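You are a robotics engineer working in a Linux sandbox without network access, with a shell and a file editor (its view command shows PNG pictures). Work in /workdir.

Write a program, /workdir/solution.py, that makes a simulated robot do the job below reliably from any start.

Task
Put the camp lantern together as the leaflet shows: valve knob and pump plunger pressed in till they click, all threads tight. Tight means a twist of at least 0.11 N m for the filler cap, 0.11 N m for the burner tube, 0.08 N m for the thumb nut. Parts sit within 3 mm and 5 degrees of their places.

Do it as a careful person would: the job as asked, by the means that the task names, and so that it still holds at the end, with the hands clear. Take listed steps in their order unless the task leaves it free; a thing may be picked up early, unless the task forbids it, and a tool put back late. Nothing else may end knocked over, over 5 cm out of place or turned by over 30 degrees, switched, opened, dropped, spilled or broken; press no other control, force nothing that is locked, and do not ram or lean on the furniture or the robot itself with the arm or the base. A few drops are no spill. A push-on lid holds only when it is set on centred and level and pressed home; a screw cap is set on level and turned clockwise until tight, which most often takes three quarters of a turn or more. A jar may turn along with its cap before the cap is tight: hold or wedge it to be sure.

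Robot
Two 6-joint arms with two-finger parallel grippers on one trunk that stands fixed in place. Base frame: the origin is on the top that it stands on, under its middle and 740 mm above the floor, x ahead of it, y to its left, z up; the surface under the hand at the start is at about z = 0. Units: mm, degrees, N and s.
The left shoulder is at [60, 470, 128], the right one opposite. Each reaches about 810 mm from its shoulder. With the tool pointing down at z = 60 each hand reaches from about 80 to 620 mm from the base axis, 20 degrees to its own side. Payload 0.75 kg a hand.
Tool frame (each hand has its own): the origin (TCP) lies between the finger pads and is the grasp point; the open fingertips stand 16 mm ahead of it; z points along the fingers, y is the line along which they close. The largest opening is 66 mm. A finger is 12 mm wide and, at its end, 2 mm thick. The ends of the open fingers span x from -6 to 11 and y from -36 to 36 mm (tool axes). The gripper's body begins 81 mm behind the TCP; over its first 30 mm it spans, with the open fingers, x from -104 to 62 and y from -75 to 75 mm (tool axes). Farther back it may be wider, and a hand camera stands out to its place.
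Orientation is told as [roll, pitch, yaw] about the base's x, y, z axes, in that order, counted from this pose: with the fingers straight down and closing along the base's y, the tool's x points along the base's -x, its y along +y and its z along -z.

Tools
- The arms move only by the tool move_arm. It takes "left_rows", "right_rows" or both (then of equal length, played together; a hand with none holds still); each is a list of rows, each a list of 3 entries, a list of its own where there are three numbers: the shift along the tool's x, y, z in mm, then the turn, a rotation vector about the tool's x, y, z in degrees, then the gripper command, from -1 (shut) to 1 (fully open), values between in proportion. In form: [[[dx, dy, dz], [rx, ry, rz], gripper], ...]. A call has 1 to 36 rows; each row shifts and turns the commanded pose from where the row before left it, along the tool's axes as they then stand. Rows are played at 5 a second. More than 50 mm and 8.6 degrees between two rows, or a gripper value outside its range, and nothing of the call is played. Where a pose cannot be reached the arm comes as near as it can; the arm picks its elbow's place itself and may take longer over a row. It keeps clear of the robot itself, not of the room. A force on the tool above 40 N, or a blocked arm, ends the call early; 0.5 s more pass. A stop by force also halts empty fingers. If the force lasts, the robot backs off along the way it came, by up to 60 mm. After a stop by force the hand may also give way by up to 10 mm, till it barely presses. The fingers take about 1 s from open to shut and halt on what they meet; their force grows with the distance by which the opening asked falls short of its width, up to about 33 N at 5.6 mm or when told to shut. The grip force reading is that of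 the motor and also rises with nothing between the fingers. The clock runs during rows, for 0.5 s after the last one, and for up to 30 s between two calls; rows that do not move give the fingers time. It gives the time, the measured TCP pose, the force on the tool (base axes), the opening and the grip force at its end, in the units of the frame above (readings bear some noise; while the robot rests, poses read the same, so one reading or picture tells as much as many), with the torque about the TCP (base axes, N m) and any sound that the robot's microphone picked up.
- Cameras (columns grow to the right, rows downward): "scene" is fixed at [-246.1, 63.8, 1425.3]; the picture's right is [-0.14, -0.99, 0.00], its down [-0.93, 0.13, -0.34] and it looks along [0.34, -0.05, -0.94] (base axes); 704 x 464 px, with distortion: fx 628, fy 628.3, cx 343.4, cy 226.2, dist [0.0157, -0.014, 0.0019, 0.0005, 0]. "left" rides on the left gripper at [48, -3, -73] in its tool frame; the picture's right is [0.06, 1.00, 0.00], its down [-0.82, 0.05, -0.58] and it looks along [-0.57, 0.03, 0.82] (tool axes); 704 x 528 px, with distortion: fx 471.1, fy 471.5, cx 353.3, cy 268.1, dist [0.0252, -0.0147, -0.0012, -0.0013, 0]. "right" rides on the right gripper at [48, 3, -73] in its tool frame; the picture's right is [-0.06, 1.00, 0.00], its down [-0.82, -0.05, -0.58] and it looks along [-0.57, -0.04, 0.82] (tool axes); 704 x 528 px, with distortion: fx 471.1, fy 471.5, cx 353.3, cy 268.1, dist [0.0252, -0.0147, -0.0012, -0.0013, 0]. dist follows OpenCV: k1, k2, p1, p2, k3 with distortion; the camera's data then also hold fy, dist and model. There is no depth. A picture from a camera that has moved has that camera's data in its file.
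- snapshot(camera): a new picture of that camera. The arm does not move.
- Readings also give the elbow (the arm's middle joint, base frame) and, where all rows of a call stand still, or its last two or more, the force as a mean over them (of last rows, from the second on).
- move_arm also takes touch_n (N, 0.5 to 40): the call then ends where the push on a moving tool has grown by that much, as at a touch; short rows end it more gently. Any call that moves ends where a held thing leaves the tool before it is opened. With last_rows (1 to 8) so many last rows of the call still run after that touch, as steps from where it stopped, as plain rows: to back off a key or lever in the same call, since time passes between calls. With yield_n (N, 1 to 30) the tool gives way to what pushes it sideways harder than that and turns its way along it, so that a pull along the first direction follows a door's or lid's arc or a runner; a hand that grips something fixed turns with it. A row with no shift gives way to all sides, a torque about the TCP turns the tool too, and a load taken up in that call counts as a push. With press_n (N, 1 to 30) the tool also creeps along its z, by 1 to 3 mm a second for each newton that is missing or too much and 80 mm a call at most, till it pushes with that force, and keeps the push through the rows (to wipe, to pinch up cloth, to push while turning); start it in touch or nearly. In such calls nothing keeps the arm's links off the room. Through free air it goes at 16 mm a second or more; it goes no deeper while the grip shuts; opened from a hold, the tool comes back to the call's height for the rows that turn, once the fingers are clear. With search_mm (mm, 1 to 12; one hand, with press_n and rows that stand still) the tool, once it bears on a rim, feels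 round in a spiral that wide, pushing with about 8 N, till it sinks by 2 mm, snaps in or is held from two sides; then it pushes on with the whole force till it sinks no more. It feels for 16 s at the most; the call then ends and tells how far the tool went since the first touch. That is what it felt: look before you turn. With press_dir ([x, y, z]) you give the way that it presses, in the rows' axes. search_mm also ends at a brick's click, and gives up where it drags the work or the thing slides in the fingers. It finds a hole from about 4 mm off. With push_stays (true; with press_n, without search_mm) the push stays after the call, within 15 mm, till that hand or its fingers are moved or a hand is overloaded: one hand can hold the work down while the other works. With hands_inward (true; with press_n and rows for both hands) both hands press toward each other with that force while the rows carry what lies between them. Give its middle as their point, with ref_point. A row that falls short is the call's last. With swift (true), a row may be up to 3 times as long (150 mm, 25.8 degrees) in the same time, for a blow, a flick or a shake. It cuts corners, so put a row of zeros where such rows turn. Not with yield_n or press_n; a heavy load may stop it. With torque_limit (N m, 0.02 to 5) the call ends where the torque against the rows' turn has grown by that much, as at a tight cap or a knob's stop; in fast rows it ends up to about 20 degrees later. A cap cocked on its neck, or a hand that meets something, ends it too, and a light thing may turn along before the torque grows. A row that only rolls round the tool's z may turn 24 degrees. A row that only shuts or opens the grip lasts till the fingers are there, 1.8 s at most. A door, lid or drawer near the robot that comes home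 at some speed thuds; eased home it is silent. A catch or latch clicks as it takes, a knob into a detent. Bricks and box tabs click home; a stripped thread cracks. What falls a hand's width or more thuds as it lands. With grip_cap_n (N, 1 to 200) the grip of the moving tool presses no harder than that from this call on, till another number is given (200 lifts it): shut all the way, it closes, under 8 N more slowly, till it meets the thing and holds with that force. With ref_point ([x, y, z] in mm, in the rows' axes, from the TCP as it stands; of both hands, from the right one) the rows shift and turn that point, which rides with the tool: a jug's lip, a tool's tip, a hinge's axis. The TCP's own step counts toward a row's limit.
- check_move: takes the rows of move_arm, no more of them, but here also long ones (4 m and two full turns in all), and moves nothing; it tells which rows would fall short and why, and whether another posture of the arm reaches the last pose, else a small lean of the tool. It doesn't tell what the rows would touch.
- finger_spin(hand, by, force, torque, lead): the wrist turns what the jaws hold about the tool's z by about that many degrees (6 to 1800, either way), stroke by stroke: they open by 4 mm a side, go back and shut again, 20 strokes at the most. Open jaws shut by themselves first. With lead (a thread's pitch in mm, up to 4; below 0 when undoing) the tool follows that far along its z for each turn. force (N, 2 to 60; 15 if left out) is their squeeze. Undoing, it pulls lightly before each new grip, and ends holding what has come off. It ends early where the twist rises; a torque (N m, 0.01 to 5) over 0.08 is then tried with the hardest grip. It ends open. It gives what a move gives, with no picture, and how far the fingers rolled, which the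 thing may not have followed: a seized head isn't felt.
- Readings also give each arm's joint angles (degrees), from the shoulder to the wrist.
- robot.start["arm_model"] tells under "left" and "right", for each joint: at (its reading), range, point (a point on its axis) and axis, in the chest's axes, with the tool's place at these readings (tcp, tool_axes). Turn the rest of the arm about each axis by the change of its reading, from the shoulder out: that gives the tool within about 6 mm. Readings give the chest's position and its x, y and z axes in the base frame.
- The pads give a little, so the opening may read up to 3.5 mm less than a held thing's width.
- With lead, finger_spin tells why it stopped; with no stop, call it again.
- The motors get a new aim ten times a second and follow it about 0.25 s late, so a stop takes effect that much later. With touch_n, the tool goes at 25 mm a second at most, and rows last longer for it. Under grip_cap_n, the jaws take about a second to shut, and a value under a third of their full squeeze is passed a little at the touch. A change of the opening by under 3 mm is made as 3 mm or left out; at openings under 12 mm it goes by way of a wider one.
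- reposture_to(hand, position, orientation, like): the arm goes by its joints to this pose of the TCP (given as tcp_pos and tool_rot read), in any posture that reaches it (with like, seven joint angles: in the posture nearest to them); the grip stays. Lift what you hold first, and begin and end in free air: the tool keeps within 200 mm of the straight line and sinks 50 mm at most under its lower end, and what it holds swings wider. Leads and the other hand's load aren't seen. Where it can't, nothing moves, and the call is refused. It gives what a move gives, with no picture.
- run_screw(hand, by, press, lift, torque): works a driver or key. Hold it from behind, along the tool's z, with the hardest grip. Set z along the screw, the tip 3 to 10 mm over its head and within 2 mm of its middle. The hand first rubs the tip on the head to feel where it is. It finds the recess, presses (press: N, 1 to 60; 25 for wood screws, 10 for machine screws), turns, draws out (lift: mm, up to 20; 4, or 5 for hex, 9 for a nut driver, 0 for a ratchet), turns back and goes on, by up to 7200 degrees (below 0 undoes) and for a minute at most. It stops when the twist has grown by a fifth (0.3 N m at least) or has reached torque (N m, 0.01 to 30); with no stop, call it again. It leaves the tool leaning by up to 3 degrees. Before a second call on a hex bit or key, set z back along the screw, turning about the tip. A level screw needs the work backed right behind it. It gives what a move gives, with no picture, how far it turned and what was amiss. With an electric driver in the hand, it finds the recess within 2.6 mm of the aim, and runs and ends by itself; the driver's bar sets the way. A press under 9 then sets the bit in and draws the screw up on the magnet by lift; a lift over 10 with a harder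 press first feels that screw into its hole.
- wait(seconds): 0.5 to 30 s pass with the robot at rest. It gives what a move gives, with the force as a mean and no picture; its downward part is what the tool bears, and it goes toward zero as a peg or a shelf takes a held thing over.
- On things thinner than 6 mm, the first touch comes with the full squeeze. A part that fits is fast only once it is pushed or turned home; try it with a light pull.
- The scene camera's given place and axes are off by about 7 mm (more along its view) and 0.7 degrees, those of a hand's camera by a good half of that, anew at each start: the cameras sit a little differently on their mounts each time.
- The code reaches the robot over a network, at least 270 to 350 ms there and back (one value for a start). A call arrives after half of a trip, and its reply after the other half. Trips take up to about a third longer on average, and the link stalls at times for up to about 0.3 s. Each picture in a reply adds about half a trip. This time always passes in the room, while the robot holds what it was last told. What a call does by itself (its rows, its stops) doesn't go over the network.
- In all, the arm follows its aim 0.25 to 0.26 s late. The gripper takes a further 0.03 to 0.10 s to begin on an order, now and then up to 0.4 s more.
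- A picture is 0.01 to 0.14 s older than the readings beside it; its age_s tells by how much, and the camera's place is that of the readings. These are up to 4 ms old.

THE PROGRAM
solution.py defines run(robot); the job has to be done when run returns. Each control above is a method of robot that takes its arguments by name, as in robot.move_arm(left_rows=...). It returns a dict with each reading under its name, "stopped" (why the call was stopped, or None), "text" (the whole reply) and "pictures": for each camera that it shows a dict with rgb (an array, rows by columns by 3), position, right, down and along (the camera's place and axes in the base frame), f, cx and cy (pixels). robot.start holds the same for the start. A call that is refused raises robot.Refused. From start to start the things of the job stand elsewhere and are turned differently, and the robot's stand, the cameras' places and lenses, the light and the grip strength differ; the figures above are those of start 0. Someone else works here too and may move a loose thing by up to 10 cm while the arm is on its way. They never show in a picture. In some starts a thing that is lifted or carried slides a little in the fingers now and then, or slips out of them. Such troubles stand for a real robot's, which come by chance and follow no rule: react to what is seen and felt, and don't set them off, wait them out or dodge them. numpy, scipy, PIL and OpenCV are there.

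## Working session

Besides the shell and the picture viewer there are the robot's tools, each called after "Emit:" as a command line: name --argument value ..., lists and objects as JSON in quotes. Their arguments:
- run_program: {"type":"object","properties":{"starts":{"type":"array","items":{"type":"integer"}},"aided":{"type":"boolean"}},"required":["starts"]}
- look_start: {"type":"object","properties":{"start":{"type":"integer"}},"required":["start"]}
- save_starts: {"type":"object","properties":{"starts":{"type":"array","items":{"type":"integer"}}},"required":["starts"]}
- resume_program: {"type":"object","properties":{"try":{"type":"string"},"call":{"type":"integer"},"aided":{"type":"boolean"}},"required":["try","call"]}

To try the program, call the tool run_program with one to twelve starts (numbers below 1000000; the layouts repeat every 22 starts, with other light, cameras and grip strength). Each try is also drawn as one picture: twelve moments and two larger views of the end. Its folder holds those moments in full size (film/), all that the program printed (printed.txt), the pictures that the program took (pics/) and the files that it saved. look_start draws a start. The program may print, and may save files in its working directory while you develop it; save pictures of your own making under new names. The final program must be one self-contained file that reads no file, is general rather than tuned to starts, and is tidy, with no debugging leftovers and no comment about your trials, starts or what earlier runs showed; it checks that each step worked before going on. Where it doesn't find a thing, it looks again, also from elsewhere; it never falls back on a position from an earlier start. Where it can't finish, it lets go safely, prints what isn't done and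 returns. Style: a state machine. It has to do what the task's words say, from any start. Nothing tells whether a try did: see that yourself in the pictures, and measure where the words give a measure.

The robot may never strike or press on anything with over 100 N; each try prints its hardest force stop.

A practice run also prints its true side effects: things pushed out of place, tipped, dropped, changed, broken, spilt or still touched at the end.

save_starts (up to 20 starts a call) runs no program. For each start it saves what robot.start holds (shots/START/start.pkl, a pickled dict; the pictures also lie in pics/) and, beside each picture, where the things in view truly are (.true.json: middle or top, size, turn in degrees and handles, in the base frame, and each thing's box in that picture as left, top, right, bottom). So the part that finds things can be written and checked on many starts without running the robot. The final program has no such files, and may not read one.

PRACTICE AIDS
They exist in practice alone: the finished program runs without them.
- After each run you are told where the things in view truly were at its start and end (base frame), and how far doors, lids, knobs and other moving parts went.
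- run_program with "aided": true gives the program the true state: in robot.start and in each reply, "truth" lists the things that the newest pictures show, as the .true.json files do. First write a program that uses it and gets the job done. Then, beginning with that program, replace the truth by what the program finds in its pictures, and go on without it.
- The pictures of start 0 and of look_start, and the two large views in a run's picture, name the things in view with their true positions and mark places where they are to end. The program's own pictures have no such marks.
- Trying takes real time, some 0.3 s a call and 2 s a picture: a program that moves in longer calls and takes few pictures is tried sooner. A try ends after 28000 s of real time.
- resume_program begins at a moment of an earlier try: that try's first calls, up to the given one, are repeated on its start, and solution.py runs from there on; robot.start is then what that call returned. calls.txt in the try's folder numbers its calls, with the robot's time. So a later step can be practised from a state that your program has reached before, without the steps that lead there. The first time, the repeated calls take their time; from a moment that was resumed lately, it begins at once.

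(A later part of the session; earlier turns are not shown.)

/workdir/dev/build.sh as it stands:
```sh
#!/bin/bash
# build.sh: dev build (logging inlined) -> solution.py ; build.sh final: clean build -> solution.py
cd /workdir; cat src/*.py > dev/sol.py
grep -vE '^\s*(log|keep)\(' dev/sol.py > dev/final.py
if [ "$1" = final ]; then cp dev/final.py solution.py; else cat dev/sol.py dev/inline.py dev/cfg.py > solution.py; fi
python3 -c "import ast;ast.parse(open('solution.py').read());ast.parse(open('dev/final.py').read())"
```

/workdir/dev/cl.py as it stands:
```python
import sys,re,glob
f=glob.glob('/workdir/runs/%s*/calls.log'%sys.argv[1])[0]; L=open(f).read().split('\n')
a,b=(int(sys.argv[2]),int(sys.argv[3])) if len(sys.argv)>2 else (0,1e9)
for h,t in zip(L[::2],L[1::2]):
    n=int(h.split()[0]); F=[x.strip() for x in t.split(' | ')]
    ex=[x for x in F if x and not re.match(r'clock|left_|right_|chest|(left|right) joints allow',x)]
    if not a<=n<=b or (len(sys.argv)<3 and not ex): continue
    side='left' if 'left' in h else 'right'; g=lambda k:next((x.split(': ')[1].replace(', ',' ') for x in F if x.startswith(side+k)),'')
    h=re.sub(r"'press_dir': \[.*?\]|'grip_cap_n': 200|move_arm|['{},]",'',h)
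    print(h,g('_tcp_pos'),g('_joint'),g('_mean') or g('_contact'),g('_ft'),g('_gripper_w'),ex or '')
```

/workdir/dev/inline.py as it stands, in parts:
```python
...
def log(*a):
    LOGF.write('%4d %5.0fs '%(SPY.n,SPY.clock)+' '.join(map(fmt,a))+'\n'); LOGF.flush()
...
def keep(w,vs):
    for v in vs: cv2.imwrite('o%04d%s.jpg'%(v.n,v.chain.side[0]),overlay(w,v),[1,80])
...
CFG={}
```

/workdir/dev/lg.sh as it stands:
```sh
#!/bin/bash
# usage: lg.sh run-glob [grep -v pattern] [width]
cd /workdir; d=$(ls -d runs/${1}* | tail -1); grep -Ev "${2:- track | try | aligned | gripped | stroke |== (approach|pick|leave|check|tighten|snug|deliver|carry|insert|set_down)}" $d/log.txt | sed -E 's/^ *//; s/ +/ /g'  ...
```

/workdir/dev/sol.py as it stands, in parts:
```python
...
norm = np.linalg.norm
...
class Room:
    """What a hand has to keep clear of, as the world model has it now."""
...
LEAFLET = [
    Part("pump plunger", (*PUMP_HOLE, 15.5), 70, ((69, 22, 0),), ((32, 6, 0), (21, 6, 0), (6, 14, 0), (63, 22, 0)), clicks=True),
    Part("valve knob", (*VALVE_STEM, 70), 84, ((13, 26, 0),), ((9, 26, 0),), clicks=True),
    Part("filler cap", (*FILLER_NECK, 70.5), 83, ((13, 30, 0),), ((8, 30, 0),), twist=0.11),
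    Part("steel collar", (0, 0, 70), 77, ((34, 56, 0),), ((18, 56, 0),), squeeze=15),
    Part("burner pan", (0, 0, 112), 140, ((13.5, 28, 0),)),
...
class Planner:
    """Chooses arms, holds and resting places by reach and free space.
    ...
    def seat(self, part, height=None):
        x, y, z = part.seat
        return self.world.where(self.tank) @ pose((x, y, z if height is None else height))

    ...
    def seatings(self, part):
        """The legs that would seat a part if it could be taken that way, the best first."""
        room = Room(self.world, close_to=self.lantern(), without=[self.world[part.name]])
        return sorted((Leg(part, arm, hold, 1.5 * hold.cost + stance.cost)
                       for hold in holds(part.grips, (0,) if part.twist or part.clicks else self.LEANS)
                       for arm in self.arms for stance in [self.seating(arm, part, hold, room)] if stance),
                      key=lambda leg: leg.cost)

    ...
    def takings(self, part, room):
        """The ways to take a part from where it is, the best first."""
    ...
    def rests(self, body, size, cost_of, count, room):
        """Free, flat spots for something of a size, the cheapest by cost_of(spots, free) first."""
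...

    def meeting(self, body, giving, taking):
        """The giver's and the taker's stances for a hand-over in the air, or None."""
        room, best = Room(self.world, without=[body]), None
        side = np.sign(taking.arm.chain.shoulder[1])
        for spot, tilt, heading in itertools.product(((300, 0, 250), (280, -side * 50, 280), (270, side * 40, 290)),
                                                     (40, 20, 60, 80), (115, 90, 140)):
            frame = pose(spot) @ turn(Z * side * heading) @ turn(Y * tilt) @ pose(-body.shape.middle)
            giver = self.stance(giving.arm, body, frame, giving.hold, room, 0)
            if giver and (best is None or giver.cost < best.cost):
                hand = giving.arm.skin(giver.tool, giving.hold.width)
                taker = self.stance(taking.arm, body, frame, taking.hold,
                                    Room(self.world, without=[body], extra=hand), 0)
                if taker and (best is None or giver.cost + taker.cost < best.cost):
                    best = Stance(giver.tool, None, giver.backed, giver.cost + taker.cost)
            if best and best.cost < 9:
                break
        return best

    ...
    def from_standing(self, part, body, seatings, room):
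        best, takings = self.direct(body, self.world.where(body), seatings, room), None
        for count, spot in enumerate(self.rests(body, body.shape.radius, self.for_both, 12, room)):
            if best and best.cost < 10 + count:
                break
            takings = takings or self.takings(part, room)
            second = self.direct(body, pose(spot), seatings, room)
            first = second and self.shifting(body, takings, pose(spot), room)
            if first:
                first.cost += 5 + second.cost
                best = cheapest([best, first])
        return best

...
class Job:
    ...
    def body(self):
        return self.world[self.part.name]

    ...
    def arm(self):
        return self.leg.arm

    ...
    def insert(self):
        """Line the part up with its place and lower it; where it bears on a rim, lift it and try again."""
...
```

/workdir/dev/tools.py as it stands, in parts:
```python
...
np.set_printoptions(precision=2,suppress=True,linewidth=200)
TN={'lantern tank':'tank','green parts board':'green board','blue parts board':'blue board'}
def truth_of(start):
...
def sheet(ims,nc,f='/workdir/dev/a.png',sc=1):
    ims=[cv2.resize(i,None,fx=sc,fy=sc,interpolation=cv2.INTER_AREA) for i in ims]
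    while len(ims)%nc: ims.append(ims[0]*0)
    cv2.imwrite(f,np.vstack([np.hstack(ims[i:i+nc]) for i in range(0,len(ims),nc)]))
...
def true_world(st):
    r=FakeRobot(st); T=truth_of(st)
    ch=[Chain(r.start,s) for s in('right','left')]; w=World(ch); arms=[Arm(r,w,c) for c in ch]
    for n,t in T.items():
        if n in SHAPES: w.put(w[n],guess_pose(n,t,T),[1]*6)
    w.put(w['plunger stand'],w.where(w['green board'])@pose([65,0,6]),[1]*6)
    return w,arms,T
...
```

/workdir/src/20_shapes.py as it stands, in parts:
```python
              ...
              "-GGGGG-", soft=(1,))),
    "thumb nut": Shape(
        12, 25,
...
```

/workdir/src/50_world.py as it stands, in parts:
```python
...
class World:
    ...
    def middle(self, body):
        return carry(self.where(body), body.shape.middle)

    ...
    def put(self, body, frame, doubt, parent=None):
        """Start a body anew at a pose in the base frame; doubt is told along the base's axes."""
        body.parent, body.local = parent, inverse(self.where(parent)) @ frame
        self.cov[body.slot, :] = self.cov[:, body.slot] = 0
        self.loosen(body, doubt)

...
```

```bash
cd /workdir; export OMP_NUM_THREADS=1; (timeout 560 python3 dev/t5.py 11 0 2 4 6 8 10 12 14 16 18 20 > /tmp/p0.txt 2>&1 &  timeout 560 python3 dev/t5.py 11 1 3 5 7 9 11 13 15 17 19 21 > /tmp/p1.txt 2>&1; wait); cat /tmp/p0.txt /tmp/p1.txt | sort -n | cut -c1-260
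```

```text
0 4s plun:l-90(8)=>r@21 knob:l(9)>r(2) cap:l(9)>r(2) coll:l-30(7) pan:r(1) tube:l(5)>r(0) mant:l(8)>r(2) glob:r-15(4) guar:r-15(4) hood:r(1) nut:r(3)
1 5s plun:l+90(9)=>r@21 knob:l(11)>r(1) cap:l-15(12)>r(2) coll:l-15(5) pan:r(1) tube:l(5)>r(0) mant:r-30(7) glob:r(3) guar:r(3) hood:r(0) nut:~FAIL
2 5s plun:r+90(16)>l+90(8)=>r@32 knob:l(8)>r(1) cap:l(5) coll:l-30(8) pan:r(1) tube:l(6)>r(1) mant:r-15(3) glob:r-15(4) guar:r-15(5) hood:r(2) nut:r(4)
3 4s tank 485->440 r0 plun:l-90(9)=>r@32 knob:l(8)>r(1) cap:l(8)>r(2) coll:l(5)>r(0) pan:r(1) tube:l(5)>r(0) mant:l(6)>r(1) glob:r-15(4) guar:r-15(4) hood:r(1) nut:r(4)
4 7s tank 555->471 r2 plun:l+90(8)=>r@32 knob:l(2) cap:l(2) coll:l(2) pan:r(1) tube:l-15(11)>r(2) mant:l+90(12)=>r@15 glob:r-15(5) guar:r-15(6) hood:r(3) nut:l+30(19)>r(5)
5 4s plun:l-90(5)=>r@32 knob:l(9)>r(1) cap:l(8)>r(2) coll:l-30(9) pan:r(1) tube:l(6)>r(1) mant:r-15(4) glob:r-15(4) guar:r-15(5) hood:r(1) nut:l(12)>r(3)
6 4s plun:l-90(10)=>r@21 knob:l(8)>r(1) cap:l(9)>r(2) coll:l-30(7) pan:r(1) tube:l(7)>r(1) mant:l(8)>r(3) glob:r-15(4) guar:r-15(5) hood:r(2) nut:l(10)>r(3)
7 6s plun:r-90(10)>l+90(6)=>r@32 knob:l(8)>r(1) cap:l(8)>r(2) coll:l-30(9) pan:r(1) tube:l(6)>r(1) mant:r-15(4) glob:r-15(4) guar:r-15(5) hood:r(2) nut:l(11)>r(3)
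8 8s tank 474->440 r0 plun:[tube]l(0)>l-90(13)>l+90(6)=>r@32 knob:l(8)>r(1) cap:l(8)>r(2) coll:l-30(9) pan:r(1) tube:l(5)>r(0) mant:l(8)>r(1) glob:r-15(4) guar:r-15(4) hood:r(1) nut:l(9)>r(2)
9 4s tank 518->440 r0 plun:l-90(6)=>r@32 knob:l(8)>r(1) cap:l(8)>r(2) coll:l-30(9) pan:r(1) tube:l(6)>r(0) mant:r-15(4) glob:r-15(4) guar:r-15(4) hood:r(1) nut:l(9)>r(2)
10 3s plun:l+90(7)=>r@32 knob:l(8)>r(1) cap:r(4) coll:l-30(8) pan:r(1) tube:l(7)>r(2) mant:l(8)>r-15(3) glob:r-15(5) guar:r-15(6) hood:r(3) nut:l(11)>r(4)
11 4s tank 503->440 r0 plun:l+75(9)=>r@33 knob:l(9)>r(1) cap:l(8)>r(2) coll:l-30(9) pan:r(1) tube:l(6)>r(0) mant:l(6)>r(1) glob:r-15(4) guar:r-15(5) hood:r(1) nut:l(9)>r(2)
12 7s tank 487->440 r0 plun:l-75(15)=>r@33 knob:l(8)>r(1) cap:l(8)>r(2) coll:l(5)>r(0) pan:r(1) tube:l(6)>r(0) mant:r-15(4) glob:r-15(4) guar:r-15(5) hood:r(1) nut:l(9)>r(2)
13 4s tank 495->440 r0 plun:l-120(16)=>r@30 knob:l(8)>r(1) cap:l(9)>r(2) coll:l(5)>r(0) pan:r(1) tube:l(6)>r(0) mant:r-15(3) glob:r-15(4) guar:r-15(4) hood:r(1) nut:l(10)>r(2)
14 4s tank 471->440 r0 plun:l+90(8)=>r@6 knob:l(8)>r(1) cap:l(9)>r(2) coll:l-30(9) pan:r(1) tube:l(6)>r(0) mant:r-15(4) glob:r-15(4) guar:r-15(4) hood:r(1) nut:l(9)>r(2)
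15 6s plun:l-90(8)=>r@32 knob:l(8)>r(1) cap:l(8)>r(2) coll:l-30(8) pan:r(1) tube:l(7)>r(1) mant:l+105(16)=>r@15 glob:r-15(4) guar:r-15(5) hood:r(2) nut:l(11)>r(4)
16 4s tank 483->440 r0 plun:l-90(6)=>r@32 knob:l(9)>r(1) cap:l(8)>r(2) coll:l-30(8) pan:r(1) tube:l(6)>r(0) mant:r-30(8) glob:r-15(4) guar:r-15(5) hood:r(1) nut:l+30(16)>r(2)
17 4s plun:l-90(8)=>r@32 knob:? cap:? coll:l-30(7) pan:r(1) tube:l(6)>r(1) mant:l+105(15)=>r@15 glob:r-15(4) guar:r-15(5) hood:r(1) nut:l(12)>r(4)
18 5s tank 499->440 r0 plun:l-90(5)=>r@32 knob:l(8)>r(1) cap:l(8)>r(2) coll:l-30(8) pan:r(1) tube:l(6)>r(0) mant:l(6)>r(1) glob:r-15(4) guar:r-15(4) hood:r(1) nut:l+30(16)>r(2)
19 4s tank 503->441 r0 plun:l-90(8)=>r@21 knob:l(8)>r(1) cap:l(8)>r(2) coll:l(5)>r(0) pan:r(1) tube:l(6)>r(0) mant:l(6)>r(1) glob:r-15(4) guar:r-15(4) hood:r(1) nut:l(9)>r(2)
20 5s plun:l-90(7)=>r@32 knob:l(8)>r(1) cap:l(3) coll:l-30(8) pan:r(1) tube:l(6)>r(1) mant:l-105(15)=>r@15 glob:r-15(4) guar:r-15(5) hood:r(2) nut:l(10)>r(3)
21 6s tank 586->457 l2 plun:[knob]l(4)>l-90(9)=>r@5 knob:l(9)>r(3) cap:l(3) coll:l(2) pan:r(1) tube:l(8)>r(2) mant:l-30(7) glob:r-15(4) guar:r-15(5) hood:r(2) nut:l+30(17)>r(4)
```

```bash
cd /workdir; export OMP_NUM_THREADS=1; cat > dev/t14.py <<'E'
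from tools import *
w,arms,T=true_world(1); P=Planner(w,arms,1); F=Planner(w,arms,0); tank=w['tank']
print(w.middle(tank),w.middle(w['thumb nut']),w.middle(w['green board']))
for part in LEAFLET[:-1]: w.put(w[part.name],P.seat(part),[1]*6,tank)
part=LEAFLET[-1]; b=w[part.name]; room=Room(w,without=[b])
print([(l.arm.side,round(l.cost)) for l in F.takings(part,room)],[(l.arm.side,round(l.cost)) for l in F.seatings(part)],F.rests(b,12,F.for_both,12,room))
E
python3 dev/t14.py
```

```text
[234. -97.  70.] [201.   63.   18.5] [295. 150.   3.]
[('left', 1), ('left', 2), ('left', 4), ('left', 4), ('left', 4), ('right', 4), ('left', 4), ('right', 4), ('right', 5), ('right', 6), ('left', 6), ('left', 7), ('left', 8), ('left', 8), ('left', 9), ('left', 9), ('right', 11), ('left', 11), ('left', 11), ('right', 12)] [('right', 1), ('right', 2)] [array([195.,   5.,   0.]), array([230.,  20.,   0.]), array([205.,  60.,   6.]), array([320.,  20.,   0.]), array([265.,  15.,   0.]), array([245.,  60.,   6.]), array([295.,  -5.,   0.]), array([285.,  60.,   6.]), array([345.,  -5.,   0.]), array([225.,  90.,   6.]), array([165., 105.,   0.]), array([325.,  60.,   6.])]
```

```bash
cd /workdir; export OMP_NUM_THREADS=1; cat > dev/ed.py <<'E'
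def sub(f,a,b,n=1):
    import glob
    f=glob.glob('/workdir/src/'+f+'*')[0]; s=open(f).read(); assert s.count(a)>=1,(f,a); assert n==0 or s.count(a)==n,(f,a,s.count(a)); open(f,'w').write(s.replace(a,b))
E
python3 - <<'E'
import sys; sys.path.insert(0,'dev')
from ed import sub
sub('80','''    def meeting(self''','''    def for_right(self, spots, free):
        return np.maximum(norm(spots - self.arms[0].chain.shoulder[:2], axis=1), 400) - np.minimum(free, 110)

    def meeting(self''')
sub('80','''        for count, spot in enumerate(self.rests(body, body.shape.radius, self.for_both, 12, room)):
''','''        for count, spot in enumerate(spot for cost_of in (self.for_both, self.for_right)
                                     for spot in self.rests(body, body.shape.radius, cost_of, 12, room)):
''')
E
dev/build.sh; python3 dev/t5.py 11 1 4 21 16 | cut -c1-260 & python3 dev/t10.py 021_start4 022_start15 | cut -c1-300; wait
```

```text
1 5s plun:l+90(9)=>r@21 knob:l(11)>r(1) cap:l-15(12)>r(2) coll:l-15(5) pan:r(1) tube:l(5)>r(0) mant:r-30(7) glob:r(3) guar:r(3) hood:r(0) nut:r-15(13)>r(2)
4 7s tank 555->471 r2 plun:l+90(8)=>r@32 knob:l(2) cap:l(2) coll:l(2) pan:r(1) tube:l-15(11)>r(2) mant:l+90(12)=>r@15 glob:r-15(5) guar:r-15(6) hood:r(3) nut:l+30(19)>r(5)
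21 6s tank 586->457 l2 plun:[knob]l(4)>l-90(9)=>r@5 knob:l(9)>r(3) cap:l(3) coll:l(2) pan:r(1) tube:l(8)>r(2) mant:l-30(7) glob:r-15(4) guar:r-15(5) hood:r(2) nut:l+30(17)>r(4)
16 4s tank 483->440 r0 plun:l-90(6)=>r@32 knob:l(9)>r(1) cap:l(8)>r(2) coll:l-30(8) pan:r(1) tube:l(6)>r(0) mant:r-30(8) glob:r-15(4) guar:r-15(5) hood:r(1) nut:l+30(16)>r(2)
/021_start4 49s shift [-1.37 -2.52] tank:0.75(yaw -0.2) plun:0.63 knob:0.85 cap:0.80 coll:0.67(OFF [-3. -0.  1.]) pan:0.81 tube:0.76 mant:0.57 glob:0.57 guar:0.73 hood:0.79 nut:0.69 stan:0.86 boar:0.89 boar:0.87
022_start15 43s shift [-0.86 -1.23] tank:0.74(yaw 0.3) plun:0.52(OFF [-2.  1. -0.]) knob:0.85 cap:0.78 coll:0.80 pan:0.77(OFF [ 4. -2.  0.]) tube:0.76 mant:0.58 glob:0.57(OFF [3. 0. 1.]) guar:0.64(OFF [ 4. -0.  0.]) hood:0.75(OFF [ 3. -1. -0.]) nut:0.66 stan:0.81 boar:0.93 boar:0.88(OFF [ 3. -1.  0.
```

```bash
cd /workdir; free -m; OMP_NUM_THREADS=1 python3 -c "
import sys,resource; sys.argv=['x','021_start4']; sys.path.insert(0,'dev')
exec(open('dev/t10.py').read().replace('sheet([','0 and (['))
print(resource.getrusage(0).ru_maxrss/1e3)" | tail -1; cat runs/022_start8/printed.txt
```

```text
               total        used        free      shared  buff/cache   available
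Mem:            3984         336        3510          13         362        3647
Swap:              0           0           0
409.048
mesh mantle: the fingers did not close on it
globe guard: the right arm fell short: stopped in row 6 (right hand): the held thing left the tool; the commanded pose is now the measured one
The lantern is put together.
calls 826 real 2035 left []
```

Emit:
run_program --starts '[45,48,65,56,46,51,57]' --aided true

```text
start 45: the program ran to its end; ended at 861 s after 415 calls; force stops 1, the hardest at 40 N; side effects: none; picture: runs/023_start45/film.png
truly, at the start (base frame, mm): lantern tank middle [234.0, -97.0, 70.0], turned 6.0 degrees; steel collar middle [366.0, 145.0, 27.0], turned -141.0 degrees; burner pan middle [240.0, -432.0, 13.0], turned -88.0 degrees; mesh mantle middle [290.0, 80.0, 29.0], turned -90.0 degrees; lantern globe middle [304.0, -292.0, 56.0], turned -84.0 degrees; globe guard middle [385.0, -427.0, 53.0], turned -88.0 degrees; lantern hood middle [175.0, -274.0, 19.0], turned -93.0 degrees; filler cap middle [167.0, 135.0, 10.0], turned -50.0 degrees; valve knob middle [248.0, 148.0, 16.0], turned -168.0 degrees; pump plunger middle [397.0, 33.0, 10.0], turned -107.0 degrees; burner tube middle [360.0, 80.0, 71.0], turned -90.0 degrees; thumb nut middle [201.0, 63.0, 19.0], turned -55.0 degrees; green parts board middle [295.0, 150.0, 12.0], turned -90.0 degrees; blue parts board middle [312.0, -355.0, 3.0], turned -88.0 degrees; teal t-shirt middle [569.0, -313.0, 30.0], its own corners (two of the hem, then the upper outer ends) [[577.0, -351.0, 4.0], [522.0, -338.0, 1.0], [565.0, -250.0, 1.0], [635.0, -375.0, 1.0]], the middle of its top edge [611.0, -315.0, 3.0], 20% lying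 open; lantern leaflet middle [581.0, 210.0, 133.0], turned -92.0 degrees
truly, at the end (base frame, mm): lantern tank middle [234.0, -97.0, 70.0], turned 7.0 degrees; steel collar middle [366.0, 145.0, 27.0], turned -141.0 degrees; burner pan middle [240.0, -432.0, 13.0], turned -88.0 degrees; mesh mantle middle [290.0, 80.0, 29.0], turned -90.0 degrees; lantern globe middle [304.0, -292.0, 56.0], turned -84.0 degrees; globe guard middle [385.0, -427.0, 53.0], turned -88.0 degrees; lantern hood middle [175.0, -274.0, 19.0], turned -93.0 degrees; filler cap middle [167.0, 135.0, 10.0], turned -50.0 degrees; valve knob middle [246.0, -134.0, 83.0], turned 166.0 degrees; pump plunger middle [286.0, -91.0, 53.0], turned 28.0 degrees; burner tube middle [360.0, 80.0, 71.0], turned -90.0 degrees; thumb nut middle [201.0, 63.0, 19.0], turned -55.0 degrees; blue parts board middle [312.0, -355.0, 3.0], turned -88.0 degrees; yellow plug lead middle [304.0, -567.0, 2.0]; yellow plug middle [172.0, -581.0, 6.0], turned 109.0 degrees; green parts board middle [295.0, 150.0, 12.0], turned -90.0 degrees
valve knob: it does not sit in its place
valve knob: it does not sit in its place
valve knob: the fingers did not close on it
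valve knob: the valve knob is not to be seen
valve knob: the valve knob is not to be seen
valve knob: the valve knob is not to be seen
valve knob: the valve knob is not to be seen
valve knob: the valve knob is not to be seen
Not done: valve knob, filler cap, steel collar, burner pan, burner tube, mesh mantle, lantern globe, globe guard, lantern hood, thumb nut
calls 415 real 1018 cpu 119 MB 412 left ['valve knob']

start 48: the program ran to its end; ended at 124 s after 56 calls; force stops 1, the hardest at 40 N; side effects: camp tank is still touched; picture: runs/023_start48/film.png
truly, at the start (base frame, mm): lantern tank middle [355.0, 1.0, 70.0], turned -82.0 degrees; steel collar middle [449.0, 353.0, 25.0], turned 157.0 degrees; burner pan middle [275.0, -334.0, 13.0], turned -91.0 degrees; mesh mantle middle [441.0, 84.0, 17.0], turned 174.0 degrees; lantern globe middle [450.0, -236.0, 56.0], turned -13.0 degrees; globe guard middle [404.0, -368.0, 53.0], turned 98.0 degrees; lantern hood middle [285.0, -186.0, 19.0], turned -91.0 degrees; filler cap middle [320.0, 232.0, 16.0], turned -5.0 degrees; valve knob middle [248.0, 238.0, 16.0], turned -118.0 degrees; pump plunger middle [360.0, 128.0, 13.0], turned -28.0 degrees; burner tube middle [410.0, 180.0, 71.0], turned -90.0 degrees; thumb nut middle [462.0, 206.0, 16.0], turned 44.0 degrees; green parts board middle [345.0, 250.0, 12.0], turned -90.0 degrees; blue parts board middle [351.0, -261.0, 3.0], turned -91.0 degrees; teal t-shirt middle [619.0, -213.0, 30.0], its own corners (two of the hem, then the upper outer ends) [[627.0, -251.0, 4.0], [572.0, -238.0, 1.0], [615.0, -150.0, 1.0], [685.0, -275.0, 1.0]], the middle of its top edge [661.0, -215.0, 3.0], 20% lying open; lantern leaflet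 middle [625.0, 315.0, 133.0], turned -90.0 degrees
truly, at the end (base frame, mm): lantern tank middle [217.0, -27.0, 70.0], turned -91.0 degrees; steel collar middle [449.0, 353.0, 25.0], turned 157.0 degrees; burner pan middle [275.0, -334.0, 13.0], turned -91.0 degrees; mesh mantle middle [441.0, 84.0, 17.0], turned 174.0 degrees; lantern globe middle [450.0, -236.0, 56.0], turned -13.0 degrees; globe guard middle [404.0, -368.0, 53.0], turned 98.0 degrees; lantern hood middle [285.0, -186.0, 19.0], turned -91.0 degrees; filler cap middle [320.0, 232.0, 16.0], turned -5.0 degrees; valve knob middle [248.0, 238.0, 16.0], turned -118.0 degrees; pump plunger middle [360.0, 128.0, 13.0], turned -28.0 degrees; burner tube middle [410.0, 180.0, 71.0], turned -90.0 degrees; thumb nut middle [462.0, 206.0, 16.0], turned 44.0 degrees; blue parts board middle [351.0, -261.0, 3.0], turned -91.0 degrees; green parts board middle [345.0, 250.0, 12.0], turned -90.0 degrees; lantern leaflet middle [625.0, 315.0, 133.0], turned -90.0 degrees; yellow plug middle [222.0, -453.0, 6.0], turned -130.0 degrees
tank: the right arm fell short: stopped in row 4 (right hand): the force on the tool passed its limit at 40 N (the readings are from after the stop); the commanded pose is now the measured one
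clear_height
    return 7 + (part.gate if any(part.seat[:2]) else self.stack_top(self.world[part.name]))
                                                     ~~~~~~~~~~~~~~^^^^^^^^^^^^^^^^^^^^^^^
  File "solution.py", line 1365, in stack_top
    return max(self.world.middle(body)[2] + body.shape.height / 2 for body in self.lantern() if body is not but)
ValueError: max() iterable argument is empty

calls 56 real 241 cpu 54 MB 412 left ['tank']

start 65: the program ran to its end; ended at 117 s after 51 calls; force stops 1, the hardest at 40 N; side effects: camp tank is still touched; picture: runs/023_start65/film.png
truly, at the start (base frame, mm): lantern tank middle [401.0, 7.0, 70.0], turned 4.0 degrees; steel collar middle [454.0, 297.0, 27.0], turned -47.0 degrees; burner pan middle [280.0, -345.0, 13.0], turned -87.0 degrees; mesh mantle middle [356.0, 145.0, 29.0], turned -129.0 degrees; lantern globe middle [433.0, -198.0, 56.0], turned 4.0 degrees; globe guard middle [439.0, -359.0, 53.0], turned -149.0 degrees; lantern hood middle [280.0, -197.0, 19.0], turned -87.0 degrees; filler cap middle [226.0, 243.0, 13.0], turned 54.0 degrees; valve knob middle [347.0, 215.0, 16.0], turned 104.0 degrees; pump plunger middle [397.0, 232.0, 16.0], turned 166.0 degrees; burner tube middle [410.0, 180.0, 71.0], turned -90.0 degrees; thumb nut middle [256.0, 161.0, 19.0], turned 75.0 degrees; green parts board middle [345.0, 250.0, 12.0], turned -90.0 degrees; blue parts board middle [352.0, -267.0, 3.0], turned -87.0 degrees; teal t-shirt middle [619.0, -213.0, 30.0], its own corners (two of the hem, then the upper outer ends) [[627.0, -251.0, 4.0], [572.0, -238.0, 1.0], [615.0, -150.0, 1.0], [685.0, -275.0, 1.0]], the middle of its top edge [661.0, -215.0, 3.0],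 20% lying open; lantern leaflet middle [625.0, 315.0, 133.0], turned -90.0 degrees
truly, at the end (base frame, mm): lantern tank middle [221.0, -42.0, 70.0], turned 8.0 degrees; steel collar middle [454.0, 297.0, 27.0], turned -47.0 degrees; burner pan middle [280.0, -345.0, 13.0], turned -87.0 degrees; mesh mantle middle [356.0, 145.0, 29.0], turned -129.0 degrees; lantern globe middle [433.0, -198.0, 56.0], turned 4.0 degrees; globe guard middle [439.0, -359.0, 53.0], turned -149.0 degrees; lantern hood middle [280.0, -197.0, 19.0], turned -87.0 degrees; filler cap middle [226.0, 243.0, 13.0], turned 54.0 degrees; valve knob middle [347.0, 215.0, 16.0], turned 104.0 degrees; pump plunger middle [397.0, 232.0, 16.0], turned 166.0 degrees; burner tube middle [410.0, 180.0, 71.0], turned -90.0 degrees; thumb nut middle [256.0, 161.0, 19.0], turned 75.0 degrees; blue parts board middle [352.0, -267.0, 3.0], turned -87.0 degrees; yellow plug middle [222.0, -453.0, 6.0], turned -130.0 degrees; yellow plug middle [222.0, -481.0, 6.0], turned 109.0 degrees; white plug middle [222.0, -501.0, 6.0], turned 129.0 degrees
tank: the left arm fell short: stopped in row 4 (left hand): the force on the tool passed its limit at 40 N (the readings are from after the stop); the commanded pose is now the measured one
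clear_height
    return 7 + (part.gate if any(part.seat[:2]) else self.stack_top(self.world[part.name]))
                                                     ~~~~~~~~~~~~~~^^^^^^^^^^^^^^^^^^^^^^^
  File "solution.py", line 1365, in stack_top
    return max(self.world.middle(body)[2] + body.shape.height / 2 for body in self.lantern() if body is not but)
ValueError: max() iterable argument is empty

calls 51 real 234 cpu 47 MB 412 left ['tank']

start 56: the program ran to its end; ended at 115 s after 49 calls; force stops 1, the hardest at 40 N; side effects: camp tank is still touched; picture: runs/023_start56/film.png
truly, at the start (base frame, mm): lantern tank middle [365.0, -90.0, 70.0], turned 166.0 degrees; steel collar middle [405.0, 210.0, 27.0], turned -90.0 degrees; burner pan middle [285.0, -435.0, 13.0], turned -90.0 degrees; mesh mantle middle [340.0, 80.0, 29.0], turned -90.0 degrees; lantern globe middle [430.0, -285.0, 56.0], turned -90.0 degrees; globe guard middle [426.0, -420.0, 53.0], turned -127.0 degrees; lantern hood middle [263.0, -294.0, 19.0], turned 174.0 degrees; filler cap middle [311.0, 213.0, 16.0], turned 67.0 degrees; valve knob middle [215.0, 110.0, 10.0], turned 178.0 degrees; pump plunger middle [367.0, 126.0, 16.0], turned -89.0 degrees; burner tube middle [410.0, 80.0, 71.0], turned -90.0 degrees; thumb nut middle [275.0, 80.0, 19.0], turned -90.0 degrees; green parts board middle [345.0, 150.0, 12.0], turned -90.0 degrees; blue parts board middle [360.0, -360.0, 3.0], turned -90.0 degrees; lantern leaflet middle [628.0, 153.0, 133.0], turned -89.0 degrees; teal t-shirt middle [619.0, -313.0, 30.0], its own corners (two of the hem, then the upper outer ends) [[627.0, -351.0, 4.0], [572.0, -338.0, 1.0], [615.0, -250.0, 1.0],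 [685.0, -375.0, 1.0]], the middle of its top edge [661.0, -315.0, 3.0], 20% lying open
truly, at the end (base frame, mm): lantern tank middle [349.0, -109.0, 70.0], turned 170.0 degrees; steel collar middle [405.0, 210.0, 27.0], turned -90.0 degrees; burner pan middle [285.0, -435.0, 13.0], turned -90.0 degrees; mesh mantle middle [340.0, 80.0, 29.0], turned -90.0 degrees; lantern globe middle [430.0, -285.0, 56.0], turned -90.0 degrees; globe guard middle [426.0, -420.0, 53.0], turned -127.0 degrees; lantern hood middle [263.0, -294.0, 19.0], turned 174.0 degrees; filler cap middle [311.0, 213.0, 16.0], turned 67.0 degrees; valve knob middle [215.0, 110.0, 10.0], turned 178.0 degrees; pump plunger middle [367.0, 126.0, 16.0], turned -89.0 degrees; burner tube middle [410.0, 80.0, 71.0], turned -90.0 degrees; thumb nut middle [275.0, 80.0, 19.0], turned -90.0 degrees; blue parts board middle [360.0, -360.0, 3.0], turned -90.0 degrees; green parts board middle [345.0, 150.0, 12.0], turned -90.0 degrees; teal t-shirt middle [619.0, -313.0, 30.0], its own corners (two of the hem, then the upper outer ends) [[627.0, -351.0, 4.0], [572.0, -338.0, 1.0], [615.0, -250.0, 1.0], [685.0, -375.0, 1.0]], the middle of its top edge [661.0, -315.0, 3.0], 20% lying open; lantern leaflet middle [628.0, 153.0, 133.0], turned -89.0 degrees
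tank: the right arm fell short: stopped in row 4 (right hand): the force on the tool passed its limit at 40 N (the readings are from after the stop); the commanded pose is now the measured one
clear_height
    return 7 + (part.gate if any(part.seat[:2]) else self.stack_top(self.world[part.name]))
                                                     ~~~~~~~~~~~~~~^^^^^^^^^^^^^^^^^^^^^^^
  File "solution.py", line 1365, in stack_top
    return max(self.world.middle(body)[2] + body.shape.height / 2 for body in self.lantern() if body is not but)
ValueError: max() iterable argument is empty

calls 49 real 242 cpu 52 MB 412 left ['tank']

start 46: the program ran to its end; ended at 334 s after 166 calls; force stops 0; side effects: camp globe is still touched; picture: runs/023_start46/film.png
truly, at the start (base frame, mm): lantern tank middle [306.0, -82.0, 70.0], turned -73.0 degrees; steel collar middle [367.0, 233.0, 27.0], turned -177.0 degrees; burner pan middle [292.0, -427.0, 13.0], turned -92.0 degrees; mesh mantle middle [283.0, 74.0, 29.0], turned 79.0 degrees; lantern globe middle [442.0, -282.0, 56.0], turned -92.0 degrees; globe guard middle [441.0, -455.0, 53.0], turned -179.0 degrees; lantern hood middle [270.0, -276.0, 19.0], turned 76.0 degrees; filler cap middle [353.0, 124.0, 16.0], turned -44.0 degrees; valve knob middle [254.0, 132.0, 16.0], turned 8.0 degrees; pump plunger middle [473.0, 12.0, 10.0], turned -92.0 degrees; burner tube middle [410.0, 80.0, 71.0], turned -90.0 degrees; thumb nut middle [223.0, 65.0, 15.0], turned 150.0 degrees; green parts board middle [345.0, 150.0, 12.0], turned -90.0 degrees; lantern leaflet middle [629.0, 172.0, 133.0], turned -90.0 degrees; blue parts board middle [370.0, -355.0, 3.0], turned -92.0 degrees
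truly, at the end (base frame, mm): lantern tank middle [306.0, -82.0, 70.0], turned -73.0 degrees; steel collar middle [367.0, 233.0, 27.0], turned -177.0 degrees; burner pan middle [292.0, -427.0, 13.0], turned -92.0 degrees; mesh mantle middle [283.0, 74.0, 29.0], turned 79.0 degrees; lantern globe middle [279.0, -398.0, 242.0], turned -95.0 degrees; globe guard middle [441.0, -455.0, 53.0], turned -179.0 degrees; lantern hood middle [270.0, -277.0, 19.0], turned 76.0 degrees; filler cap middle [353.0, 124.0, 16.0], turned -44.0 degrees; valve knob middle [254.0, 132.0, 16.0], turned 8.0 degrees; pump plunger middle [386.0, -263.0, 16.0], turned 140.0 degrees; burner tube middle [410.0, 80.0, 71.0], turned -90.0 degrees; thumb nut middle [223.0, 65.0, 15.0], turned 150.0 degrees; blue parts board middle [370.0, -355.0, 3.0], turned -92.0 degrees; yellow plug middle [222.0, -581.0, 6.0], turned 109.0 degrees; yellow plug lead middle [354.0, -567.0, 2.0]; white plug middle [222.0, -601.0, 6.0], turned 129.0 degrees
pump plunger: it is not on the lantern
pump plunger: the right arm fell short: out of reach
pump plunger: the right arm fell short: out of reach
pump plunger: the right arm fell short: out of reach
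pump plunger: the right arm fell short: out of reach
pump plunger: the right arm fell short: out of reach
pump plunger: the right arm fell short: out of reach
pump plunger: the right arm fell short: out of reach
while letting go: the right arm fell short: out of reach
Not done: pump plunger, valve knob, filler cap, steel collar, burner pan, burner tube, mesh mantle, lantern globe, globe guard, lantern hood, thumb nut
calls 166 real 481 cpu 70 MB 412 left ['pump plunger']

start 51: the program ran to its end; ended at 1277 s after 705 calls; force stops 0; side effects: none; picture: runs/023_start51/film.png
truly, at the start (base frame, mm): lantern tank middle [322.0, -96.0, 70.0], turned -67.0 degrees; steel collar middle [405.0, 267.0, 26.0], turned 102.0 degrees; burner pan middle [279.0, -455.0, 13.0], turned -111.0 degrees; mesh mantle middle [340.0, 80.0, 29.0], turned -90.0 degrees; lantern globe middle [464.0, -278.0, 56.0], turned 13.0 degrees; globe guard middle [427.0, -469.0, 53.0], turned 14.0 degrees; lantern hood middle [292.0, -287.0, 19.0], turned -90.0 degrees; filler cap middle [316.0, 225.0, 16.0], turned 52.0 degrees; valve knob middle [280.0, 100.0, 16.0], turned 3.0 degrees; pump plunger middle [420.0, -44.0, 10.0], turned -92.0 degrees; burner tube middle [410.0, 80.0, 71.0], turned -90.0 degrees; thumb nut middle [420.0, 179.0, 19.0], turned -16.0 degrees; green parts board middle [345.0, 150.0, 12.0], turned -90.0 degrees; blue parts board middle [360.0, -360.0, 3.0], turned -90.0 degrees; lantern leaflet middle [620.0, 195.0, 133.0], turned -87.0 degrees; teal t-shirt middle [619.0, -312.0, 30.0], its own corners (two of the hem, then the upper outer ends) [[627.0, -351.0, 4.0], [572.0, -338.0, 1.0], [615.0, -250.0, 1.0], [685.0, -375.0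, 1.0]], the middle of its top edge [661.0, -315.0, 3.0], 20% lying open
truly, at the end (base frame, mm): lantern tank middle [325.0, -93.0, 70.0], turned -72.0 degrees; steel collar middle [325.0, -93.0, 91.0], turned -62.0 degrees; burner pan middle [326.0, -93.0, 119.0], turned -70.0 degrees; mesh mantle middle [326.0, -92.0, 168.0], turned -95.0 degrees; lantern globe middle [327.0, -91.0, 166.0], turned 42.0 degrees; globe guard middle [325.0, -93.0, 163.0], turned 102.0 degrees; lantern hood middle [325.0, -92.0, 229.0], turned -74.0 degrees; filler cap middle [309.0, -42.0, 80.0], turned 29.0 degrees; valve knob middle [274.0, -109.0, 80.0], turned -95.0 degrees; burner tube middle [325.0, -93.0, 191.0], turned 177.0 degrees; thumb nut middle [325.0, -93.0, 254.0], turned -29.0 degrees; blue parts board middle [360.0, -360.0, 3.0], turned -90.0 degrees; yellow plug middle [222.0, -553.0, 6.0], turned -130.0 degrees; yellow plug middle [222.0, -581.0, 6.0], turned 109.0 degrees; yellow plug lead middle [354.0, -567.0, 2.0]; white plug middle [222.0, -601.0, 6.0], turned 129.0 degrees
thumb nut: no clear way for the right arm
thumb nut: no clear way for the right arm
thumb nut: no clear way for the right arm
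The lantern is put together.
calls 705 real 1701 cpu 157 MB 412 left []

start 57: the program ran to its end; ended at 119 s after 50 calls; force stops 1, the hardest at 40 N; side effects: camp tank is still touched; picture: runs/023_start57/film.png
truly, at the start (base frame, mm): lantern tank middle [386.0, -97.0, 70.0], turned 175.0 degrees; steel collar middle [386.0, 230.0, 27.0], turned 38.0 degrees; burner pan middle [275.0, -450.0, 13.0], turned -85.0 degrees; mesh mantle middle [296.0, 90.0, 29.0], turned -94.0 degrees; lantern globe middle [457.0, -275.0, 56.0], turned 75.0 degrees; globe guard middle [447.0, -411.0, 53.0], turned -95.0 degrees; lantern hood middle [256.0, -285.0, 19.0], turned 173.0 degrees; filler cap middle [229.0, 166.0, 14.0], turned -21.0 degrees; valve knob middle [298.0, 154.0, 16.0], turned 123.0 degrees; pump plunger middle [449.0, 108.0, 12.0], turned 98.0 degrees; burner tube middle [410.0, 80.0, 71.0], turned -90.0 degrees; thumb nut middle [393.0, 120.0, 19.0], turned -87.0 degrees; green parts board middle [345.0, 150.0, 12.0], turned -90.0 degrees; blue parts board middle [359.0, -362.0, 3.0], turned -87.0 degrees; lantern leaflet middle [625.0, 215.0, 133.0], turned -90.0 degrees; teal t-shirt middle [619.0, -313.0, 30.0], its own corners (two of the hem, then the upper outer ends) [[627.0, -351.0, 4.0], [572.0, -338.0, 1.0], [615.0, -250.0, 1.0], [685.0, -375.0, 1.0]], the middle of its top edge [661.0, -315.0, 3.0], 20% lying open
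truly, at the end (base frame, mm): lantern tank middle [342.0, -127.0, 70.0], turned 170.0 degrees; steel collar middle [386.0, 230.0, 27.0], turned 38.0 degrees; burner pan middle [275.0, -450.0, 13.0], turned -85.0 degrees; mesh mantle middle [296.0, 90.0, 29.0], turned -94.0 degrees; lantern globe middle [457.0, -275.0, 56.0], turned 75.0 degrees; globe guard middle [447.0, -411.0, 53.0], turned -95.0 degrees; lantern hood middle [256.0, -285.0, 19.0], turned 173.0 degrees; filler cap middle [229.0, 166.0, 14.0], turned -21.0 degrees; valve knob middle [298.0, 154.0, 16.0], turned 123.0 degrees; pump plunger middle [449.0, 108.0, 12.0], turned 98.0 degrees; burner tube middle [410.0, 80.0, 71.0], turned -90.0 degrees; thumb nut middle [393.0, 120.0, 19.0], turned -87.0 degrees; blue parts board middle [359.0, -362.0, 3.0], turned -87.0 degrees; green parts board middle [345.0, 150.0, 12.0], turned -90.0 degrees; teal t-shirt middle [619.0, -313.0, 30.0], its own corners (two of the hem, then the upper outer ends) [[627.0, -351.0, 4.0], [572.0, -338.0, 1.0], [615.0, -250.0, 1.0], [685.0, -375.0, 1.0]], the middle of its top edge [661.0, -315.0, 3.0], 20% lying open; lantern leaflet middle [625.0, 215.0, 133.0], turned -90.0 degrees
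tank: the right arm fell short: stopped in row 6 (right hand): the force on the tool passed its limit at 40 N (the readings are from after the stop); the commanded pose is now the measured one
clear_height
    return 7 + (part.gate if any(part.seat[:2]) else self.stack_top(self.world[part.name]))
                                                     ~~~~~~~~~~~~~~^^^^^^^^^^^^^^^^^^^^^^^
  File "solution.py", line 1365, in stack_top
    return max(self.world.middle(body)[2] + body.shape.height / 2 for body in self.lantern() if body is not but)
ValueError: max() iterable argument is empty

calls 50 real 224 cpu 41 MB 412 left ['tank']
```

```bash
cd /workdir; sort -k2 -n /tmp/mem.log | tail -1; dev/lg.sh 023_start56 " try " | tail -12; python3 dev/cl.py 023_start56 40 48 | cut -c1-220;  python3 dev/cl.py 023_start48 49 54 | cut -c1-220; grep -n "set down" runs/022_start8/log.txt | head -1;  python3 dev/cl.py 022_start8 48 54 | cut -c1-220
```

```text
18:46:28 2881 6.00 15
39 99s track tank 1 (0.77) (0.71)
39 99s == pick tank 225s
41 102s track tank 1 (0.67) (0.56)
44 108s gripped 17.60 [0.0 0.6 -1.5 -0.2 -0.7 0.0]
45 110s == deliver tank 235s
46 110s track tank 1 (0.59) (0.39)
46 110s == set_down tank 236s
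47 113s !! TROUBLE the right arm fell short: stopped in row 4 (right hand): the force on the tool passed its limit at 40 N (the readings are from afte
47 113s == recover tank 238s
49 115s track tank 1 (0.49) (0.39)
49 115s track tank 4 (0.49) (0.39)
49 115s Traceback (most recent call last): | File "solution.py", line 2450, in run | try: job.run(getattr(job,name)) | ~~~~~~~^^^^^^^^^^^^^^^^^^^ | Fi
40  right_rows: 6  [367.3 -104.5 128.0] [48.6 28.7 0.0 68.1 3.2 88.0 -5.6] [14.31 16.06 2.45] [-0.15 0.23 -0.03] 30.0 
41 snapshot camera: right      
42  right_rows: 5  [367.5 -105.1 111.5] [48.6 28.4 0.0 71.8 3.0 83.6 -5.4] [9.5 10.4 2.8] [-0.25 0.18 0.04] 30.0 
43  right_rows: 2  [367.5 -105.2 108.8] [48.6 28.4 0.0 72.3 3.0 83.0 -5.4] [6.3 6.5 4.0] [-0.24 0.21 -0.01] 30.0 
44  right_rows: 3  [366.8 -104.7 108.7] [48.6 28.4 0.0 72.4 3.3 83.0 -5.4] [3.88 5.79 2.54] [-0.28 0.05 0.01] 17.6 
45  right_rows: 4  [364.9 -107.7 114.4] [48.6 28.4 0.0 71.3 3.1 85.3 -5.3] [-4.6 -4.7 -18.6] [0.28 -0.02 -0.01] 17.6 
46 snapshot camera: right      
47  right_rows: 5  [351.4 -123.5 109.6] [48.6 25.6 0.0 76.9 3.0 84.3 -9.7] [-15.8 -17.2 -5.6] [0.15 -0.13 0.03] 17.6 ['stops so far: 1, the hardest at 40 N', 'stopped in row 4 (right hand): the force on the tool passed i
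48  right_rows: 5  [351.5 -122.7 109.5] [48.6 25.8 0.0 76.7 3.1 84.4 -9.2] [-15.31 -15.94 -5.58] [0.02 -0.23 -0.03] 17.6 ['stops so far: 1, the hardest at 40 N']
49  right_rows: 3  [358.4 -4.6 94.2] [58.2 33.6 0.0 67.1 -2.4 67.1 -3.5] [-4.88 -8.76 -0.26] [0.34 -0.11 0.05] 17.5 
50  right_rows: 4  [355.7 -8.1 99.9] [58.2 33.7 0.0 65.6 -2.4 70.2 -3.4] [-7.2 -12.3 -13.6] [0.22 -0.14 0.01] 17.5 
51 snapshot camera: right      
52  right_rows: 9  [224.4 -28.2 96.3] [72.6 20.0 0.0 88.9 -8.0 63.1 17.2] [11.7 32.3 -14.8] [-0.27 0.09 -0.05] 17.5 
53 snapshot camera: right      
54  right_rows: 4  [223.2 -33.0 94.9] [72.2 18.6 0.0 91.4 -7.1 60.9 17.3] [-1.3 -9.9 -2.5] [0.44 -0.05 0.06] 17.5 ['stops so far: 1, the hardest at 40 N', 'stopped in row 4 (right hand): the force on the tool passed its 
40:  51   116s set down [3.1 -4.3 1.0 -1.3 -0.9 0.2]
48  right_rows: 5  [339.8 -123.4 116.7] [52.3 21.8 0.0 81.4 -2.9 80.8 -3.0] [11.5 16.0 -11.7] [0.02 -0.2 0.03] 17.7 
49 snapshot camera: right      
50  right_rows: 4  [337.3 -123.7 107.3] [52.7 20.9 0.0 84.6 -3.1 76.9 -3.1] [12.9 15.8 -11.3] [-0.27 0.2 -0.01] 17.7 
51  right_rows: 7  [338.4 -122.4 100.8] [52.7 20.8 0.0 86.0 -3.2 74.5 -3.3] [6.5 8.1 -2.4] [-0.26 0.25 -0.02] 17.7 
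52  right_rows: 1  [338.4 -122.2 100.5] [52.7 20.8 0.0 86.0 -3.2 74.4 -3.3] [9.5 13.3 -9.0] [-0.13 0.19 -0.05] 17.7 
53  right_rows: 3  [338.6 -122.2 110.9] [52.7 19.5 0.0 86.1 -3.3 74.4 -3.0] [6.1 8.47 -2.92] [-0.1 0.16 0.01] 29.4 
54  right_rows: 7  [335.7 -126.0 191.8] [52.7 14.5 0.0 77.9 -3.1 85.2 -3.3] [-0.2 -0.1 -6.7] [0.18 -0.15 0.04] 29.4 
```

```bash
cd /workdir; dev/lg.sh 023_start45 " try | aligned | gripped " 170 | sed -n '/plan valve/,$p' | head -60
```

```text
112 240s == plan valve knob 369s
112 240s leg valve knob left 10.95 [-0.0 0.0 20.0 0.0 180.0 0.0] [195.0 10.0 0.0] False
112 240s == approach valve knob 370s
115 248s track valve knob 1 (0.90) (1.00)
115 248s == pick valve knob 377s
117 252s track valve knob 1 (0.82) (1.00)
122 261s == deliver valve knob 390s
123 261s track valve knob 1 (0.67) (0.63)
123 261s == set_down valve knob 392s
125 265s track valve knob 1 (0.72) (0.64)
130 274s set down [-0.6 -0.5 -0.7 0.1 0.2 -0.0]
135 281s track valve knob 1 (0.86) (1.00)
135 281s == plan valve knob 416s
135 281s leg valve knob right 1.78 [-0.0 0.0 20.0 0.0 180.0 0.0] rest False
135 281s == approach valve knob 416s
138 291s track valve knob 1 (0.89) (1.00)
138 291s == pick valve knob 425s
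140 294s track valve knob 1 (0.80) (1.00)
148 307s == deliver valve knob 439s
149 307s track valve knob 1 (0.76) (0.61)
149 307s == carry valve knob 441s
151 316s == insert valve knob 452s
153 316s track valve knob 1 (0.60 0.67) (1.20 1.84)
157 321s track valve knob 1 (0.61 0.68) (1.13 1.84)
158 326s lowered [-0.0 1.5 10.2 1.1]
159 328s inserted [0.8 2.8 5.5 2.0] [241.0, -145.0] z[74.0, 106.0] y-179.0 t29 [234.0, -97.0] z[0.0, 140.0] y6.0 t0
159 328s == leave valve knob 471s
163 335s == push_home valve knob 476s
165 335s track valve knob 1 (0.52 0.70) (1.72 2.30)
165 335s track valve knob 4 (0.56 0.70) (1.73 2.30)
169 350s 10 [0.1 0.9 20.1] ()
170 353s 20 [1.2 4.4 19.6] ()
171 357s 30 [2.5 8.4 18.1] ()
175 365s == check valve knob 508s
177 365s track valve knob 1 (0.37 0.70) (1.74 2.31)
177 365s track valve knob 4 (0.48 0.69) (1.74 2.30)
177 365s checked [0.2 4.6 7.5 4.4] [240.0, -144.0] z[72.0, 105.0] y-180.0 t40 [234.0, -97.0] z[0.0, 140.0] y7.0 t0
177 365s !! TROUBLE it does not sit in its place
177 365s == recover valve knob 512s
177 365s == plan valve knob 512s
177 365s leg valve knob right 0.83 [-0.0 0.0 20.0 0.0 180.0 0.0] rest False
177 365s == approach valve knob 512s
180 373s track valve knob 1 (0.51) (1.00)
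180 373s track valve knob 4 (0.60) (1.00)
180 373s == push_home valve knob 520s
181 373s track valve knob 1 (0.62 0.85) (1.00 1.19)
185 388s 10 [0.1 3.1 19.6] ()
186 392s 20 [1.6 6.6 18.5] ()
187 395s 30 [4.5 11.7 17.9] ()
191 403s == check valve knob 549s
192 403s track valve knob 1 (0.23 0.82) (0.98 1.04)
192 403s track valve knob 4 (0.43 0.82) (1.00 1.03)
192 403s checked [1.3 7.9 16.4 1.9] [242.0, -134.0] z[68.0, 98.0] y172.0 t90 [234.0, -97.0] z[0.0, 140.0] y7.0 t0
192 403s !! TROUBLE it does not sit in its place
192 403s == recover valve knob 551s
192 403s == plan valve knob 551s
192 403s leg valve knob right 0.83 [-0.0 0.0 20.0 0.0 180.0 0.0] rest False
192 403s == approach valve knob 551s
194 407s track valve knob 1 (0.50) (1.00)
194 407s track valve knob 4 (0.50) (1.00)
```

```bash
cd /workdir; grep -E "^ *(15[0-9]) " runs/023_start45/log.txt | cut -c1-150; python3 dev/cl.py 023_start45 154 160 | cut -c1-200; python3 - <<'E'
import sys; sys.path.insert(0,'dev')
from tools import *
ims=[cv2.imread(f) for f in [glob.glob('runs/023_start45/o%04d*.jpg'%n)[0] for n in (156,157,164,165)]]
sheet(ims,2)
E
```

```text
 151   316s == insert valve knob 452s
 153   316s track valve knob 1 (0.60 0.67) (1.20 1.84)
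 157   321s track valve knob 1 (0.61 0.68) (1.13 1.84)
 157   321s aligned [0.6 0.7 17.6 0.4]
 158   326s lowered [-0.0 1.5 10.2 1.1]
 159   328s inserted [0.8 2.8 5.5 2.0] [241.0, -145.0] z[74.0, 106.0] y-179.0 t29 [234.0, -97.0] z[0.0, 140.0] y6.0 t0
 159   328s == leave valve knob 471s
154  right_rows: 2  [236.5 -151.4 114.9] [58.8 4.2 0.0 107.1 4.4 67.9 -18.0] [1.5 -0.4 4.4] [-0.19 0.19 0.05] 24.4 
155  right_rows: 2  [236.1 -150.5 112.5] [59.2 4.3 0.0 107.4 3.9 67.2 -17.4] [0.9 0.0 5.1] [-0.17 0.22 0.0] 24.4 
156 snapshot camera: right      
157 snapshot camera: left      
158  right_rows: 7  [235.5 -150.0 105.0] [59.4 4.5 0.0 108.6 3.6 65.2 -17.1] [-0.3 -1.1 18.2] [-0.41 0.2 0.03] 24.1 
159  right_rows: 5  [236.4 -149.1 100.3] [59.4 4.5 0.0 109.7 3.6 63.1 -17.3] [-2.7 -3.8 23.8] [-0.55 0.12 0.05] 24.4 
160  right_rows: 1  [236.6 -149.2 100.4] [59.4 4.5 0.0 109.7 3.7 63.1 -17.4] [-3.8 -4.5 0.1] [0.25 -0.06 -0.05] 24.4 
```

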